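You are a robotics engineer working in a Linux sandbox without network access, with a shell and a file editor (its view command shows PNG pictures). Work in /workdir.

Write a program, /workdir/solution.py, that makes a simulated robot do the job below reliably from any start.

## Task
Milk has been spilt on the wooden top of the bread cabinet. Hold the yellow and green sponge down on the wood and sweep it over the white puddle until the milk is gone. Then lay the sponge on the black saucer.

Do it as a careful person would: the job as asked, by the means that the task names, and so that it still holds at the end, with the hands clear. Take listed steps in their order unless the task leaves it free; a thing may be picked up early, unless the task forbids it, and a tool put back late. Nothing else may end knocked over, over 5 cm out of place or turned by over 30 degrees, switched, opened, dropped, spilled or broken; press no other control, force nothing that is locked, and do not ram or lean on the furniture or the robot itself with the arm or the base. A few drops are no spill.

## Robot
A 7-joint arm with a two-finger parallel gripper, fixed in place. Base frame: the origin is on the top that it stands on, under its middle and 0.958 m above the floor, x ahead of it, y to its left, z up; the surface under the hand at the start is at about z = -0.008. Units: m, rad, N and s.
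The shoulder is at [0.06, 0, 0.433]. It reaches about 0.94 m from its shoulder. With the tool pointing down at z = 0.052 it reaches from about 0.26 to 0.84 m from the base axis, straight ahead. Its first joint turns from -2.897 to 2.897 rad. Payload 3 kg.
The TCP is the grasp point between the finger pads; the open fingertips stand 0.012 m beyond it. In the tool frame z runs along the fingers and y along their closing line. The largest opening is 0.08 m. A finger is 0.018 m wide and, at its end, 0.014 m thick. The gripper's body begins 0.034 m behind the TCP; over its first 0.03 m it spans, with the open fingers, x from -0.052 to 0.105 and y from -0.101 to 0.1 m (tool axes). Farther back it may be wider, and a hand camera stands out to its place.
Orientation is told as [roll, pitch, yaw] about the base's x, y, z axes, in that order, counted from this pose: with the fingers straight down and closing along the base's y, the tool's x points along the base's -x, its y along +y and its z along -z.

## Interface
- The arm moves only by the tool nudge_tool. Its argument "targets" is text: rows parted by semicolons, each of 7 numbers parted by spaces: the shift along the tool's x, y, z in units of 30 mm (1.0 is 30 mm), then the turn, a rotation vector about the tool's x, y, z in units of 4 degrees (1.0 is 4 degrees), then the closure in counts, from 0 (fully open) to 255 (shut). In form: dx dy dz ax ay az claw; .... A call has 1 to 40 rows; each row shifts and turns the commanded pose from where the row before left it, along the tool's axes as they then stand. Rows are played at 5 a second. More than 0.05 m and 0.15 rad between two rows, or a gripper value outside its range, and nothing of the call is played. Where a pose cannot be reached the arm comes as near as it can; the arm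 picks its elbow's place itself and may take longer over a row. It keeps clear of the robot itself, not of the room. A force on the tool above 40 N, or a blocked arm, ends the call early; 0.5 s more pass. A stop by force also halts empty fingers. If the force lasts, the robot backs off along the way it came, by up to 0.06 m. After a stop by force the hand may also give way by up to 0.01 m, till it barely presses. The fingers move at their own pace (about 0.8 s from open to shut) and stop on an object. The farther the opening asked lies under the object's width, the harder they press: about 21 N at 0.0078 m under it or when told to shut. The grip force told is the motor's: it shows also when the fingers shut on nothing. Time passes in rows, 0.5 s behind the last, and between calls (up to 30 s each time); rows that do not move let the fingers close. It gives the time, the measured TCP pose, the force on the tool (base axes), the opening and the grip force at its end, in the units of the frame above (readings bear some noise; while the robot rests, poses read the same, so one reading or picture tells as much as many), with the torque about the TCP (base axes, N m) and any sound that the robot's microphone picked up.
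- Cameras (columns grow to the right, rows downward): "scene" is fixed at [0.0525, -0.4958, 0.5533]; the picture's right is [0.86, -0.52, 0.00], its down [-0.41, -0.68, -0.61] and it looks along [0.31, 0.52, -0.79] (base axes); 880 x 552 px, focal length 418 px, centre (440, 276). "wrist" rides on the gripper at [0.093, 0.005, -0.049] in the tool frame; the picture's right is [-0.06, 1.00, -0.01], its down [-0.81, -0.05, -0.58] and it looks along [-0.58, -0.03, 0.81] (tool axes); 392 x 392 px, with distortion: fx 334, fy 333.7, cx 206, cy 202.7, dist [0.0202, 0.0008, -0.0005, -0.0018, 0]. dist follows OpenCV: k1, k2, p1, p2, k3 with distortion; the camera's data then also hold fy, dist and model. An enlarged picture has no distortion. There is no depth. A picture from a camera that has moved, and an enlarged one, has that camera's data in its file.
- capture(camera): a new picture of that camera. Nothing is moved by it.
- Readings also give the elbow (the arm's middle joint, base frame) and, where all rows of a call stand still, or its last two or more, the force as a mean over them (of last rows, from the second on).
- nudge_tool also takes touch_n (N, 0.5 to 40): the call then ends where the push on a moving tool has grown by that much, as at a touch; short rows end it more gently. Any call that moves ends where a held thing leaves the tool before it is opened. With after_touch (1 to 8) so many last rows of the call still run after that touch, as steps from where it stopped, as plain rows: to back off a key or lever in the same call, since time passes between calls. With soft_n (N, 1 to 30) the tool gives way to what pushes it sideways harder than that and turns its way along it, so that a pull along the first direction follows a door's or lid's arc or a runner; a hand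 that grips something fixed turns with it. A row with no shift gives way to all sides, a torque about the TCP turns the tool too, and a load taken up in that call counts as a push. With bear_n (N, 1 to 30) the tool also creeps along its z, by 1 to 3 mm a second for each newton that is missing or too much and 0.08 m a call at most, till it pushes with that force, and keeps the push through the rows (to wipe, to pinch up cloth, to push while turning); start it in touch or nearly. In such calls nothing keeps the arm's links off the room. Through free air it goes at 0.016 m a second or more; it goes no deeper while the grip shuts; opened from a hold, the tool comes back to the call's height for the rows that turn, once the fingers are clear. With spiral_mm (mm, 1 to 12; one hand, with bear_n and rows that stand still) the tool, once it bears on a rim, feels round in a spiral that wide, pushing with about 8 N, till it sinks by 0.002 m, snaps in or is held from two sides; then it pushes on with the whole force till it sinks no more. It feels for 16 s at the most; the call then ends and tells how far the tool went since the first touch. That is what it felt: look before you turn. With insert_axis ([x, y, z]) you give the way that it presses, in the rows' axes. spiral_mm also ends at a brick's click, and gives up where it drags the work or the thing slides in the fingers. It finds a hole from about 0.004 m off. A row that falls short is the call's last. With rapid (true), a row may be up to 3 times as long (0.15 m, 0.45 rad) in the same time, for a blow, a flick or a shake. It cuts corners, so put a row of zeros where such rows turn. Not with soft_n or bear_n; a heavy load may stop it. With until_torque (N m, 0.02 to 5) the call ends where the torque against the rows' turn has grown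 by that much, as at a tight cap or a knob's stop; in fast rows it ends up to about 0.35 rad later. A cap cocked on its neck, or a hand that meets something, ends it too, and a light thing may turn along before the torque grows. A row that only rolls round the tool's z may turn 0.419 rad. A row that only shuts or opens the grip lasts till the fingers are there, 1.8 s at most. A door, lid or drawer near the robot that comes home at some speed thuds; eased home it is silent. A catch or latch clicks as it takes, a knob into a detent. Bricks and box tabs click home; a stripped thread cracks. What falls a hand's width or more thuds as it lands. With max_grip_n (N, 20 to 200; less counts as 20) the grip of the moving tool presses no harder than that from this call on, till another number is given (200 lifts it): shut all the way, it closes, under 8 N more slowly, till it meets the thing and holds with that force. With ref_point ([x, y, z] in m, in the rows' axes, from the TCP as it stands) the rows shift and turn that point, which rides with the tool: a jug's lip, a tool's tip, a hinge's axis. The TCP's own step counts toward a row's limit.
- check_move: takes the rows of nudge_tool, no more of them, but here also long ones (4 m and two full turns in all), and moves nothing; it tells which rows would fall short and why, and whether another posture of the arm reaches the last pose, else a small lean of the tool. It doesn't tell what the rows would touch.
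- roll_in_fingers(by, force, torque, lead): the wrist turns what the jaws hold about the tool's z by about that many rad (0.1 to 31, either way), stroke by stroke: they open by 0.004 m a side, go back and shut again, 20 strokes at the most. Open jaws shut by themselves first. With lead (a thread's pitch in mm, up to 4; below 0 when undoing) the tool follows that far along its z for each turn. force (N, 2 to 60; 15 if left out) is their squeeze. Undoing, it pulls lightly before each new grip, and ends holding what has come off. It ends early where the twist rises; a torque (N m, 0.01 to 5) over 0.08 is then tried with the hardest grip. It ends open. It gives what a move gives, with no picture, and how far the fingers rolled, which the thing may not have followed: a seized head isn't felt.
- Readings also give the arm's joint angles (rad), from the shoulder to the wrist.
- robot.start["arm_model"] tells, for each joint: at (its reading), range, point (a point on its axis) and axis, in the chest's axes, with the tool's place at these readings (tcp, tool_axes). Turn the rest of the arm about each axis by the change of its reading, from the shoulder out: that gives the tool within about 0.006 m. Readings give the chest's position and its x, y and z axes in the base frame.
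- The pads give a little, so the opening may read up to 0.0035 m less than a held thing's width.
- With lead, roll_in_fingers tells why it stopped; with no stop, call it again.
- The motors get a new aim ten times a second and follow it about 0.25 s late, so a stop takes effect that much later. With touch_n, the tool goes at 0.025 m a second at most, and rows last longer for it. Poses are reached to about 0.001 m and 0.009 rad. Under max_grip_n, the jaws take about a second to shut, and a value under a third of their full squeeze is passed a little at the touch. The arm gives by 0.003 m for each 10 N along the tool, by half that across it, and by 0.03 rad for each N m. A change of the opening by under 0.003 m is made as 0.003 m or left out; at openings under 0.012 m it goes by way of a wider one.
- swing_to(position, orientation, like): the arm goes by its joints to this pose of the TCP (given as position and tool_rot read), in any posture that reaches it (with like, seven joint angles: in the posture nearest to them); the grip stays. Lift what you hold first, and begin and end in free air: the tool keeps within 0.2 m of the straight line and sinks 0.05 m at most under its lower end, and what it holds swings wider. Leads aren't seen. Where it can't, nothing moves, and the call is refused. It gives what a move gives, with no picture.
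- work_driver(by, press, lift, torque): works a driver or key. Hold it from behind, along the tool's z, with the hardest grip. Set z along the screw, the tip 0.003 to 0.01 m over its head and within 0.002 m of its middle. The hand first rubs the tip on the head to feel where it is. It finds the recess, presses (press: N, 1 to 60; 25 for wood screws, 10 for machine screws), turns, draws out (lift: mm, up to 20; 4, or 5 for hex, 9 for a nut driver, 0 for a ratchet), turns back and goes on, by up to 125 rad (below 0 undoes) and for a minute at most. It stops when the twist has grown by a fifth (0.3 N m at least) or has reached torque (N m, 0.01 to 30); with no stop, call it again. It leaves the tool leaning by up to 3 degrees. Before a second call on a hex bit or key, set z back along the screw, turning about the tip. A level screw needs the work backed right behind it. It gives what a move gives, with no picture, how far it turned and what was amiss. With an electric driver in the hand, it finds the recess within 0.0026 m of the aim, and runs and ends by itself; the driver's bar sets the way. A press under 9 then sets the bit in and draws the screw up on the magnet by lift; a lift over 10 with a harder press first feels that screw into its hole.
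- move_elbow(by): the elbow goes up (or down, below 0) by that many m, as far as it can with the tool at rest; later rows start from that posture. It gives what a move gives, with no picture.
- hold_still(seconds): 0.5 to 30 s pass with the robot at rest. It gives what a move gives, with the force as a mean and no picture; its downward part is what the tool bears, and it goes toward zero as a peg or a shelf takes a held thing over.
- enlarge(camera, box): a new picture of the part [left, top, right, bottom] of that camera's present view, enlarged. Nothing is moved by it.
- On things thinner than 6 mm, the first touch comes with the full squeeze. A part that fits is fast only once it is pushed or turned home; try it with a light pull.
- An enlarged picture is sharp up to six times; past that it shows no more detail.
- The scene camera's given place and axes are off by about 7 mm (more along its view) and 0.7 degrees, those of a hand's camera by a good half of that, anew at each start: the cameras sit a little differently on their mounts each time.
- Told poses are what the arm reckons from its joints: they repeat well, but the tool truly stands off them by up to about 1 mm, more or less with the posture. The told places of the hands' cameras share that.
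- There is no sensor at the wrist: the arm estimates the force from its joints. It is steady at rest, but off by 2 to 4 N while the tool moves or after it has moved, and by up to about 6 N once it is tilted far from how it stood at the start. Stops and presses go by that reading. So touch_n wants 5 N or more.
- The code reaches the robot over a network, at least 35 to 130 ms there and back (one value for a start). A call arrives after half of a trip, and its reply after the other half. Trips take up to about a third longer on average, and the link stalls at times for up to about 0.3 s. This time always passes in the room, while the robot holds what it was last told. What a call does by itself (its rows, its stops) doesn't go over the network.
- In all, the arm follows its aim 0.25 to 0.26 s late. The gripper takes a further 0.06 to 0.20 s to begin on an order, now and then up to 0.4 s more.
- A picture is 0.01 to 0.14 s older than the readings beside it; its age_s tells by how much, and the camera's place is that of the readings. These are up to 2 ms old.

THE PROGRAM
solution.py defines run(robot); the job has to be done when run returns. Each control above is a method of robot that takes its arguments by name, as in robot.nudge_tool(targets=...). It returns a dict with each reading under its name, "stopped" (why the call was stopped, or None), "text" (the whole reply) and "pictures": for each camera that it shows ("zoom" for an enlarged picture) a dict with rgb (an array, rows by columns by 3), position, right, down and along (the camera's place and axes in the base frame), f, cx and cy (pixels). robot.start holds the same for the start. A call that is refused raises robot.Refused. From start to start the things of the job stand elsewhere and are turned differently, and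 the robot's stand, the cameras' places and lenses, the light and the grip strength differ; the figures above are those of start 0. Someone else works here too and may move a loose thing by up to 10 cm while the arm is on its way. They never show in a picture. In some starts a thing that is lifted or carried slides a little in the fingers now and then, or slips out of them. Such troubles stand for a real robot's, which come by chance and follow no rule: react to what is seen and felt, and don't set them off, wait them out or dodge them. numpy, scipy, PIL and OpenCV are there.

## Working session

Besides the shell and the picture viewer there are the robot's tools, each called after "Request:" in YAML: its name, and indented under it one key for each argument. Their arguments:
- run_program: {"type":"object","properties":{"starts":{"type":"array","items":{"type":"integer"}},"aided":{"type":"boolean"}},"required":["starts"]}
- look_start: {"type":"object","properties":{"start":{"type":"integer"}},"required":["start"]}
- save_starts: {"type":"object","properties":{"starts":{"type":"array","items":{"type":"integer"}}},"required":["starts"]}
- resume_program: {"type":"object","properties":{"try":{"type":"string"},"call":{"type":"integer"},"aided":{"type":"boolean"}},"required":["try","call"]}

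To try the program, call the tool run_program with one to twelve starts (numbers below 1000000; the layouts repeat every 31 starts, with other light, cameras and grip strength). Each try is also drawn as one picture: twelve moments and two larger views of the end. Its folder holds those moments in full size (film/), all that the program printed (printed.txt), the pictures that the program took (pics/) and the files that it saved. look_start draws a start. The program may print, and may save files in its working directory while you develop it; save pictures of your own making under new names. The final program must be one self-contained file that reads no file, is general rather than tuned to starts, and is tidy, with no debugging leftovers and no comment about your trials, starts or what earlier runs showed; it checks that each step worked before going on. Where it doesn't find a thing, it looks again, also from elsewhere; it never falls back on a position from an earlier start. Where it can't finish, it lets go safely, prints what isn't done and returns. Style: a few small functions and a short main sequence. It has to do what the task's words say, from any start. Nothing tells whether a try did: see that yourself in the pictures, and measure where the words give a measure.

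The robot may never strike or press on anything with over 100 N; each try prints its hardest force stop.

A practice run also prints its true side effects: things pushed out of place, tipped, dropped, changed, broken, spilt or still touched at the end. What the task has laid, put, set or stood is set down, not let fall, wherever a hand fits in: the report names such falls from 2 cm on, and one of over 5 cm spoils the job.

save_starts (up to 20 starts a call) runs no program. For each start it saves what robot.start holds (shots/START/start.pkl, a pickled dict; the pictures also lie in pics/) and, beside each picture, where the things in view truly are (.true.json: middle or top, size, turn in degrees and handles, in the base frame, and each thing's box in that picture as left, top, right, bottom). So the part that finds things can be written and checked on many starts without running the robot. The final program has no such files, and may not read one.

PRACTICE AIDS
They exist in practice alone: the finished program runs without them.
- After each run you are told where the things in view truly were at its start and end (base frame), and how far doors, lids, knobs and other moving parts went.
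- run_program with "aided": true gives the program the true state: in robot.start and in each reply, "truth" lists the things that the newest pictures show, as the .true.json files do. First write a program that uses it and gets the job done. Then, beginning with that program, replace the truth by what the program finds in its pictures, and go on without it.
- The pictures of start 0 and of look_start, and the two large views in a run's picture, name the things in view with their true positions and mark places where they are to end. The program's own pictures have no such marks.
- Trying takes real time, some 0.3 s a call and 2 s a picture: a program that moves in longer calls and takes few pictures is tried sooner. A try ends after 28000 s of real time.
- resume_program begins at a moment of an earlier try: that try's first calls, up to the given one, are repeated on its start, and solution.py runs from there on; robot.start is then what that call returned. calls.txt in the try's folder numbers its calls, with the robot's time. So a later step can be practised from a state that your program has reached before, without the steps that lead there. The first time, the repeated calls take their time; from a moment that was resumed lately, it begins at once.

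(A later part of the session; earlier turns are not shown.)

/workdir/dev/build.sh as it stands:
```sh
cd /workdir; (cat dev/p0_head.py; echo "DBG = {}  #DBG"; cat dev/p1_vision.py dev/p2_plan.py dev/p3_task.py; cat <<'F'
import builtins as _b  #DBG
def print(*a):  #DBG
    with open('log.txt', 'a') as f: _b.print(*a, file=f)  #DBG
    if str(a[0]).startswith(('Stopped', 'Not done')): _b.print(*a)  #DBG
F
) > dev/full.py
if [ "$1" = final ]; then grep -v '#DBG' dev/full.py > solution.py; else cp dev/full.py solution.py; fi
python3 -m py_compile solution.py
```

View /workdir/dev/t.png

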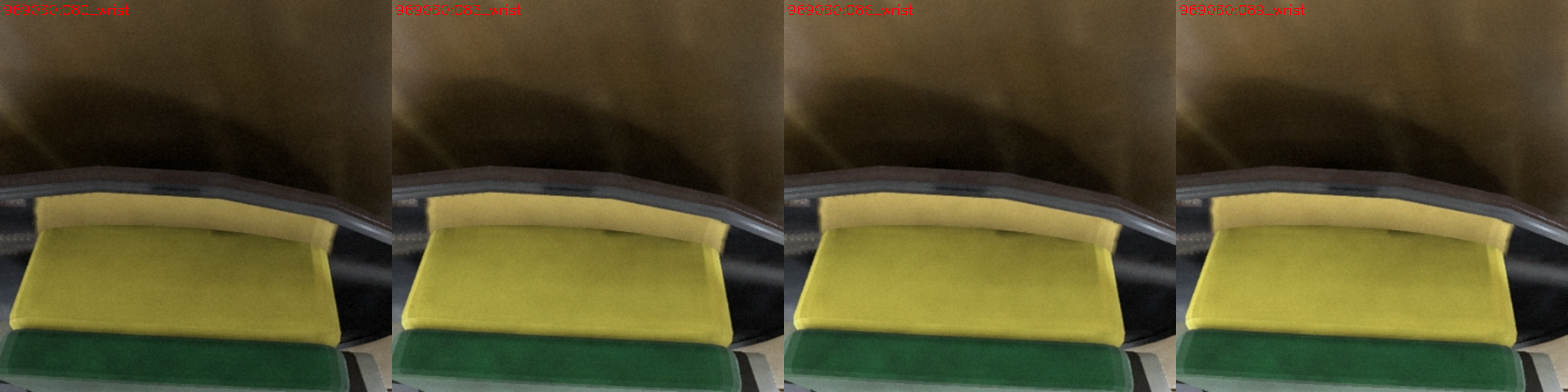

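```bash
cd /workdir && sh dev/build.sh final && wc -l solution.py && sed -n 1,420p solution.py
```

```text
1035 solution.py
"""Wipe the spilt milk off the cabinet with the sponge, then lay the sponge on the saucer."""
import contextlib
import itertools

import cv2
import numpy as np
from scipy import ndimage, signal
from scipy.spatial import cKDTree
from scipy.spatial.transform import Rotation

# The things (m).
SPONGE_LENGTH, SPONGE_WIDTH, SPONGE_HEIGHT = 0.09, 0.06, 0.032
SQUEEZED_LENGTH = 0.1
SAUCER_RADIUS, SAUCER_HEIGHT, SAUCER_FLOOR = 0.072, 0.021, 0.011
CLUTTER_HEIGHT = 0.08
WALL_GAP = 0.02
TABLE_DOUBT = 0.02

# The robot (m, rad).
SHOULDER = np.array([0.06, 0.0, 0.433])
UPPER_ARM, FOREARM = 0.3266, 0.3928
UPPER_ARM_CRANK, FOREARM_CRANK = 0.255, 0.212
WRIST_BACK, WRIST_ASIDE = 0.207, 0.088
PLATE = np.array([[-0.2, -0.13, 0.07], [0.145, 0.21, 0.1]])
POLE = np.array([-0.16, 0.165])
FOOT_RADIUS = 0.115
FINGERTIP, OPEN = 0.012, 0.08
PAD_FRONT, PAD_THICKNESS, PAD_END = 0.009, 0.0092, 0.0095
SPIN_RANGE = (-1.95, 3.52)
DOWN = np.diag([-1.0, 1.0, -1.0])

# The way of working (m, N). Heights are those of the TCP over the wood.
GRIP_GAP, LOOSE_GAP = 0.034, 0.067
PINCH_GAP, EDGE_GAP, SIGHT_GAP = 0.013, 0.046, 0.036
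GRIP_HEIGHT, PULL_HEIGHT = 0.023, 0.045
HOVER, STRIDE = 0.06, 0.035
WIPE_FORCE, SLACK = 5, 2.5


class Dropped(Exception):
    """The sponge has slipped out of the fingers."""


class Unfinished(Exception):
    """A step of the job could not be done."""


def grid(*axes):
    """All combinations of the axes' values, one to a row."""
    return np.array(list(itertools.product(*axes)), float)


def heading(angle):
    return np.stack([np.cos(angle), np.sin(angle)], -1)


def circles(radii, count):
    return np.vstack([radius * heading(2 * np.pi * np.arange(count) / count) for radius in radii])


def frame(angle):
    """The level directions along and across an angle."""
    return heading(angle + np.array([0, np.pi / 2]))


def length(vectors):
    return np.linalg.norm(vectors, axis=-1)


def wrap(angle, period=2 * np.pi):
    return (angle + period / 2) % period - period / 2


def tool_pose(reading):
    """The TCP and, as columns, the tool's axes."""
    return np.array(reading["position"]), Rotation.from_euler("xyz", reading["tool_rot"]).as_matrix() @ DOWN


# ---------------------------------------------------------------- seeing

def robot_balls(reading):
    """Balls (centre, radius) that cover the robot as it stands."""
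    tcp, axes = tool_pose(reading)
    roll, elbow = reading["joint angles"][6], np.array(reading["elbow"])

    def hand(*point):
        return tcp + axes @ point

    wrist = hand(WRIST_ASIDE * np.cos(roll), -WRIST_ASIDE * np.sin(roll), -WRIST_BACK)
    links = [([0.03, 0, 0.15], SHOULDER, 0.095), (SHOULDER, elbow, 0.1), (elbow, wrist, 0.1),
             (wrist, hand(0, 0, -0.24), 0.07), (hand(0, 0, -0.24), hand(0, 0, -0.12), 0.06),
             (hand(0, -0.07, -0.06), hand(0, 0.07, -0.06), 0.043),
             (hand(0, -0.07, -0.11), hand(0, 0.07, -0.1), 0.052),
             (hand(0.03, 0, -0.1), hand(0.095, 0, -0.055), 0.028),
             (hand(0, -0.05, 0), hand(0, 0.05, 0), 0.02), ([*POLE, 0.1], [*POLE, 0.8], 0.045)]
    return [(centre, radius) for a, b, radius in links for centre in np.linspace(a, b, 10)]


class Picture:
    """A camera picture, with each pixel's ray and what the robot leaves free of it."""

    def __init__(self, camera, reading, on_hand, horizon=np.inf):
        self.on_hand = on_hand
        self.eye = np.array(camera["position"])
        self.axes = np.array([camera["right"], camera["down"], camera["along"]])
        self.lens = np.array([[camera["f"], 0, camera["cx"]],
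                              [0, camera.get("fy") or camera["f"], camera["cy"]], [0, 0, 1]])
        rgb = camera["rgb"]
        if camera.get("dist") is not None:
            maps = cv2.initUndistortRectifyMap(self.lens, np.array(camera["dist"], float), None, self.lens,
                                               rgb.shape[1::-1], cv2.CV_32FC1)
            rgb = cv2.remap(rgb, *maps, cv2.INTER_LINEAR, borderMode=cv2.BORDER_REPLICATE)
        logs = np.log(cv2.GaussianBlur(rgb.astype(np.float32), (0, 0), 0.7) + 8)
        self.red, self.green, self.blue = cv2.split(logs)
        self.warmth = self.red - self.blue
        rows, columns = np.indices(rgb.shape[:2])
        rays = np.dstack([columns, rows, np.ones_like(rows)]) @ np.linalg.inv(self.lens).T @ self.axes
        self.rays = (rays / length(rays)[..., None]).astype(np.float32)
        self.free = ~self.robot_pixels(reading) & (rows < camera["cy"] + camera["f"] * horizon)
        near = self.free & (length(self.on_plane(0) - SHOULDER[:2]) < 0.7)
        brown = near & (self.warmth > 0.3) & (self.blue < np.log(95)) & (self.red > self.green - 0.05)
        lime = 2 * self.green - self.red - self.blue
        self.wood_warmth, self.wood_blue, wood_lime = 0.6, np.log(55), 0.0
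        if brown.sum() > 200:
            self.wood_warmth, self.wood_blue, wood_lime = np.median(np.dstack([self.warmth, self.blue, lime])[brown], 0)
        self.lime = lime - wood_lime
        self.grey = self.warmth < 0.6 * self.wood_warmth
        self.wood = ~self.grey & (self.blue < self.wood_blue + 0.6)
        self.black = self.grey & (self.blue < self.wood_blue + 1.1)
        self.greenness = np.minimum(self.green - self.red, 1.5 * (self.green - self.blue))

    def robot_pixels(self, reading):
        with np.errstate(divide="ignore", invalid="ignore"):
            reach = (PLATE - self.eye)[:, None, None] / self.rays
        hidden = np.maximum(reach.min(0).max(-1), 0) < reach.max(0).min(-1)
        balls = robot_balls(reading)
        if self.on_hand:
            tcp, axes = tool_pose(reading)
            aside = reading["finger_gap"] / 2 + 0.012
            balls = [(tcp + axes @ point, 0.017) for point in grid([0], [-aside, aside], [-0.015, 0.004])]
        for centre, radius in balls:
            offset = (centre - self.eye).astype(np.float32)
            hidden |= self.rays @ offset > np.sqrt(max(offset @ offset - radius ** 2, 0))
        return hidden

    def on_plane(self, z, pixels=Ellipsis):
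        """Where the pixels' rays meet the level z."""
        rays = self.rays[pixels]
        return self.eye[:2] + rays[..., :2] * (z - self.eye[2]) / np.minimum(rays[..., 2:], -1e-3)

    def project(self, places, z):
        seen = (np.insert(places, 2, z, axis=-1) - self.eye) @ self.axes.T @ self.lens.T
        return np.where(seen[..., 2:] > 0.01, seen[..., :2] / np.maximum(seen[..., 2:], 0.01), -9)

    def at(self, layer, places, z):
        """A layer's values where it shows these places; zero outside the picture."""
        return ndimage.map_coordinates(layer, self.project(places, z).T[::-1], order=0)

    def shows(self, mask, places, z):
        """Whether some of the places are in view, and nearly all of those lie in the mask."""
        free = self.at(self.free, places, z)
        return free.sum() >= 3 and self.at(mask, places, z)[free].mean() > 0.9

    def from_above(self, z, cell, *layers):
        """The level z as a map: each cell's place, whether it is in view, and the layers there."""
        ticks = np.arange(-0.85, 0.85, cell)
        places = np.dstack(np.meshgrid(ticks[ticks > -0.45], ticks)) + SHOULDER[:2]
        pixels = self.project(places, z).astype(np.float32)
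        free, *maps = (cv2.remap(layer.astype(np.float32), pixels, None, cv2.INTER_LINEAR)
                       for layer in (self.free, *layers))
        return (places, free > 0.99, *maps)


def grow(mask, pixels):
    """The mask made wider by so many pixels, or narrower below 0."""
    brush = cv2.getStructuringElement(cv2.MORPH_ELLIPSE, (2 * abs(pixels) + 1,) * 2)
    return (cv2.dilate if pixels > 0 else cv2.erode)(mask.astype(np.uint8), brush, borderValue=0) > 0


def blobs(mask, least):
    _, labels, stats, _ = cv2.connectedComponentsWithStats(mask.astype(np.uint8), connectivity=4)
    return (labels == i for i in np.flatnonzero(stats[:, cv2.CC_STAT_AREA] >= least) if i)


def slope(layer):
    """The layer's gradient per pixel, as complex numbers."""
    return (cv2.Sobel(layer, cv2.CV_32F, 1, 0) + 1j * cv2.Sobel(layer, cv2.CV_32F, 0, 1)) / 8


def find_camera_shift(before, picture, reading):
    """How far the wrist camera sits off its told place, in tool axes; zero if the fingers don't show clearly.

    Only the fingers have moved since the picture before. The shift is the one that best explains the new edges,
    at the fingers' ends and between their dark pads and pale backs.
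    """
    tcp, axes = tool_pose(reading)
    shifts = grid(*[np.linspace(-0.018, 0.018, 37)] * 3)
    changed = grow(grow(np.abs(picture.green - before.green) > 0.15, -2), 6)
    edges = slope(cv2.GaussianBlur(picture.green, (0, 0), 1)) * changed
    seam, steps = reading["finger_gap"] / 2 + PAD_THICKNESS, np.linspace(-0.011, -0.001, 8)
    fit = np.ones(len(shifts))
    for side in (-1, 1):
        for layer, line in ((side * edges.real, grid([PAD_FRONT], [side * seam], PAD_END + steps)),
                            (np.abs(edges.imag), grid([PAD_FRONT], side * (seam + 0.005 + steps), [PAD_END]))):
            points = tcp + (line - shifts[:, None]) @ axes.T
            fit *= picture.at(np.sqrt(layer.clip(0)), points[..., :2], points[..., 2]).mean(0)
    return shifts[fit.argmax()] * (fit.max() > 0.002)


def footprints(picture, masks, bottom, top, rough):
    """Rectangles (x, y, direction, long side, short side) of blocks between two levels that look like the masks."""
    cut = ~grow(picture.free, -2) & (not rough)
    for blob in (blob for mask in masks for blob in blobs(grow(grow(mask & picture.free, -1), 1), 80)):
        points = picture.on_plane(top, blob)
        points = points[picture.at(blob, points, bottom)]
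        if len(points) < 40 or cut[blob].any() or length(points.mean(0) - SHOULDER[:2]) > 0.8:
            continue
        outline = cv2.convexHull(points.astype(np.float32) * 1000)
        centre, sides, angle = cv2.minAreaRect(outline)
        if rough or cv2.contourArea(outline) > 0.8 * sides[0] * sides[1]:
            direction = np.radians(angle + 90 * (sides[0] < sides[1]))
            yield centre[0] / 1000, centre[1] / 1000, direction, max(sides) / 1000, min(sides) / 1000


def find_sponge(picture, table, rough=False):
    """(x, y, direction of the long side, width seen from above) of the sponge, or None.

    Its green face, on the wood or raised by the saucer, is the surest sign. Failing that, its whole outline
    is fitted, lying flat or on its side. For a rough place a part of the green face will do.
    """
    greens = [picture.greenness > level for level in (0.1, 0.17, 0.25, 0.35)]
    wholes = [picture.lime > level for level in (0.2, 0.3)]
    face = SPONGE_HEIGHT - 0.004
    guesses = [(0, greens, face, face, SPONGE_WIDTH),
               (1, greens, face + 0.018, face + 0.018, SPONGE_WIDTH),
               (2, wholes, 0.002, SPONGE_HEIGHT - 0.002, SPONGE_WIDTH),
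               (2, wholes, 0.002, SPONGE_WIDTH - 0.002, SPONGE_HEIGHT)]
    fits = []
    for doubt, masks, bottom, top, width in guesses:
        for *place, long, short in footprints(picture, masks, table + bottom, table + top, rough and masks is greens):
            misfit = np.hypot(long - SPONGE_LENGTH, short - width)
            if misfit < (0.055 if rough and doubt == 0 else 0.017):
                fits.append((misfit >= 0.017, doubt, misfit, *place, width))
    return np.array(min(fits)[3:]) if fits else None


def find_overhang(picture, reading):
    """How far the held sponge's middle lies beyond the TCP, by the near edge of its green face, or None."""
    face = max(blobs(grow(picture.greenness > 0.12, -2), 8000), key=np.sum, default=None)
    if face is None:
        return None
    tcp, axes = tool_pose(reading)
    eye, rays = (picture.eye - tcp) @ axes, picture.rays[face] @ axes
    return SQUEEZED_LENGTH / 2 - np.percentile(eye[0] - eye[2] * rays[:, 0] / rays[:, 2], 99.8)


def find_saucer(picture, table, rough=False, cell=0.002):
    """(x, y) of a dark, colourless disc with a round rim of the saucer's size, or None."""
    glossy_black = np.maximum(picture.black, 0.7 * picture.grey)
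    green_or_yellow = (picture.greenness > 0.25) | (picture.lime > 0.3) & (picture.greenness > -0.35)
    places, seen, black, wood, red, warmth, sponge = picture.from_above(
        table + SAUCER_HEIGHT, cell, glossy_black, picture.wood, picture.red, picture.warmth, green_or_yellow)
    sponge = grow(grow(sponge > 0.5, -5), 9)
    black, seen = np.maximum(black, grow(sponge, 8)), grow(seen, -2)
    ticks = np.arange(-50, 51) * cell
    spoke = ticks[None] + 1j * ticks[:, None]
    beyond = np.abs(spoke) - SAUCER_RADIUS

    def mean(layer, shape, where=seen, least_share=0.3):
        total, share = (signal.fftconvolve(a, b / np.abs(b).sum(), "same").real
                        for a, b in ((layer * where, shape), (1.0 * where, np.abs(shape))))
        return total / np.maximum(share, least_share)

    edges = slope(red) ** 2 + slope(warmth) ** 2
    edges /= np.abs(edges) + 0.03 ** 2
    rims = [(np.abs(beyond - extra) < 0.003) * np.exp(-2j * np.angle(spoke)) for extra in (-0.004, 0, 0.003)]
    roundness = np.max([mean(edges, rim, seen & ~sponge, 0.45) for rim in rims], 0)
    darkness, on_wood = mean(black, beyond < -0.008), mean(wood, np.abs(beyond - 0.016) < 0.008)
    score = roundness * darkness ** 2 * np.minimum(2.5 * on_wood, 1)
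    score[(length(places - SHOULDER[:2]) > 0.8) | (length(places) < FOOT_RADIUS + 0.045)] = 0
    if picture.on_hand:
        score[length(places - picture.eye[:2]) > 0.1 + picture.eye[2]] *= 0.5
    best = np.unravel_index(score.argmax(), score.shape)
    return places[best] if score[best] > (0.35 if rough else 0.5) else None


def find_puddle(picture, table, rough=False):
    """Points of an even, white, sharply edged patch with wood all round it, or None. Glare has no such edge."""
    steep = np.abs(slope(picture.blue))
    edged = grow(steep > 0.07, 3) & grow(picture.free, -3)
    places = picture.on_plane(table)
    white = picture.free & (picture.warmth < 0.4 * picture.wood_warmth) & (picture.greenness < 0.12)
    white &= length(places - SHOULDER[:2]) < 0.8
    best, most = None, 0.25 if rough else 0.78
    for level in np.arange(picture.wood_blue + 0.6, 5.6, 0.05):
        for blob in blobs(grow(grow(white & (np.abs(picture.blue - level) < 0.08), -2), 2), 150):
            points = places[grow(blob, 1)]
            narrow, wide = sorted(cv2.minAreaRect(points.astype(np.float32))[1])
            if not 0.06 < wide < min(0.16, (2.1 if rough else 1.6) * narrow) or np.median(steep[blob]) > 0.014:
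                continue
            ring = points.mean(0) + circles(wide / 2 + np.array([0.015, 0.03, 0.045]), 60)
            free = picture.at(picture.free, ring, table)
            wood = picture.at(picture.warmth, ring, table) > np.median(picture.warmth[blob]) + 0.2
            score = edged[grow(blob, 1) & ~blob].mean() * min((wood & free).mean() / max(0.9 * free.mean(), 0.6), 1)
            if score > most:
                best, most = points[::len(points) // 1500 + 1], score
    return best


def find_wall_foot(picture, table, inside, cell=0.004):
    """Points of the straight, shaded line where the wood meets a pale wall beyond the inside places."""
    pale = picture.grey & (picture.blue > picture.wood_blue + 0.25)
    places, seen, wood, pale, light = picture.from_above(table, cell, picture.wood, pale, picture.green)
    wood = grow(grow((wood > 0.5) & seen, -3), 3)
    pale = (pale > 0.5) & seen
    cells = np.argwhere(wood & ~grow(wood, -1) & grow(seen, -2))
    points = places[tuple(cells.T)]
    best, most = np.empty((0, 2)), 0.1 / cell
    for normal in heading(np.radians(np.arange(0, 360, 1.5))):
        def at(layer, offset):
            return ndimage.map_coordinates(layer, (cells + normal[::-1] * offset / cell).T, order=0)

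        out = points @ normal
        fitting = at(wood, -0.03) & at(pale, 0.06) & ~at(wood, 0.03) & ~at(wood, 0.15)
        fitting &= at(light, 0.01) < at(light, 0.05) - 0.12
        fitting &= (out > max(0.22, (inside @ normal).max() + 0.02, picture.eye[:2] @ normal + 0.09)) & (out < 0.75)
        if fitting.sum() > most:
            votes = (np.abs(out[fitting, None] - out[fitting]) < 0.006).sum(1)
            distance = out[fitting][votes.argmax()]
            line = points[fitting & (np.abs(out - distance) < 0.006)]
            behind = places[wood][places[wood] @ normal > distance + 0.02]
            score = len(line) - (length(behind - line.mean(0)) < 0.3).sum() / 20
            if score > most:
                best, most = line, score
    return best


def find_clutter(picture, table):
    """Points of dark, busy structure, such as a basket, which the wood's straight grain lacks."""
    usual = cv2.medianBlur((picture.red * 45).astype(np.uint8), 31) / 45
    busy = cv2.cornerMinEigenVal(picture.red, 11) > 0.004
    return picture.on_plane(table + 0.015, busy & (picture.red < usual - 0.2) & grow(picture.free, -8) & ~grow(
        grow(picture.grey, -2), 6))


def looks_clean(picture, table, places):
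    """Which of the places are in plain view and have no sharply edged white at or near them."""
    pale = picture.grey & (picture.blue > picture.wood_blue + 0.5)
    white = grow(pale & grow(np.abs(slope(picture.blue)) > 0.09, 4), -1) & picture.free
    sponge = grow(picture.lime > 0.3, -3)
    plain = grow(picture.free & ~sponge & (picture.blue < picture.wood_blue + 1.0), -4)
    return picture.at(plain, places, table) & (cKDTree(picture.on_plane(table, white)).query(places)[0] > 0.012)


# ---------------------------------------------------------------- planning
# A stance is (azimuth, radius, z, spin, lean): the TCP's place about the shoulder's axis, the hand's
# turn about its fingers (0: camera toward the robot) and its lean away from the robot.

STANCE_SCALE = np.array([0.4, 1, 1, 0.12, 0.25])


def stance_at(place, z, yaw, lean=0.0):
    """The stance with the TCP over a place and the camera facing along yaw. All may be arrays."""
    out = np.asarray(place) - SHOULDER[:2]
    azimuth = np.arctan2(out[..., 1], out[..., 0])
    spin = wrap(yaw - azimuth - np.mean(SPIN_RANGE)) + np.mean(SPIN_RANGE)
    return np.stack(np.broadcast_arrays(azimuth, length(out), z, spin, lean), -1)


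def spin_margin(stances):
    return np.ptp(SPIN_RANGE) / 2 - np.abs(stances[..., 3] - np.mean(SPIN_RANGE))


def poses(stances):
    """TCP positions and tool axes of an (n, 5) array of stances."""
    azimuth, radius, z, spin, lean = stances.T
    axes = Rotation.from_euler("ZYZ", np.c_[azimuth, lean, spin]).as_matrix() @ DOWN
    return np.c_[SHOULDER[:2] + radius[:, None] * heading(azimuth), z], axes


HAND_BALLS = np.vstack([grid([-0.032, 0.012], np.linspace(-0.081, 0.081, 5), [-0.054, -0.1], [0.02]),
                        [[0.09, 0, -0.056, 0.022]], grid([0], [0], [-0.13, -0.19, -0.245], [0.048])])
FINGER_BALLS = grid([0], [-0.047, 0, 0.047], [-0.005], [0.022])


def arm_shape(stances):
    """Elbow, wrist and the forearm's direction in the arm's upright plane, as radius + i z from the shoulder."""
    _, radius, z, _, lean = stances.T
    wrist = radius + 1j * (z - SHOULDER[2]) + (1j * WRIST_BACK - WRIST_ASIDE) * np.exp(-1j * lean)
    span = np.clip(np.abs(wrist), 0.1, 0.719)
    at_shoulder = np.arccos((UPPER_ARM ** 2 + span ** 2 - FOREARM ** 2) / (2 * UPPER_ARM * span))
    elbow = UPPER_ARM * np.exp(1j * (np.angle(wrist) + at_shoulder))
    return elbow, wrist, np.exp(1j * (np.angle(elbow - wrist) - FOREARM_CRANK))


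def upright_joints(stance):
    """The joint angles that hold a stance with elbow and wrist in the arm's upright plane."""
    elbow, _, forearm = arm_shape(stance)
    shoulder, tilt = np.pi / 2 - np.angle(elbow) - UPPER_ARM_CRANK, np.angle(forearm / 1j)
    return np.array([stance[0], shoulder, 0, np.pi - shoulder - tilt, 0, tilt + stance[4], -stance[3]])


def arm_balls(stances):
    """Centres and radii of balls that cover hand, arm and fingers, and how far elbow and wrist are in range."""
    azimuth, *_, lean = stances.T
    elbow, wrist, forearm = arm_shape(stances)
    span, wrist_bend = np.abs(wrist), np.angle(forearm / 1j) + lean
    in_range = np.min([span - 0.22, 0.7 - span, 0.2 * (wrist_bend + 0.55)], 0)
    links = [(wrist, 0), (wrist, 0.078), (wrist + 0.22 * forearm, 0), (wrist + 0.31 * forearm, 0),
             (elbow, -0.06), (elbow, 0.06)]
    arm = [SHOULDER + np.c_[point.real[:, None] * heading(azimuth) + aside * heading(azimuth + np.pi / 2), point.imag]
           for point, aside in links]
    tcp, axes = poses(stances)
    hand, fingers = (tcp[:, None] + balls[:, :3] @ axes.transpose(0, 2, 1) for balls in (HAND_BALLS, FINGER_BALLS))
    radii = np.r_[HAND_BALLS[:, 3], [0.056] * len(links), FINGER_BALLS[:, 3]]
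    return np.hstack([hand, np.stack(arm, 1), fingers]), radii, in_range


class Room:
    """What is known of the surroundings, and how much room a stance has in them."""
```

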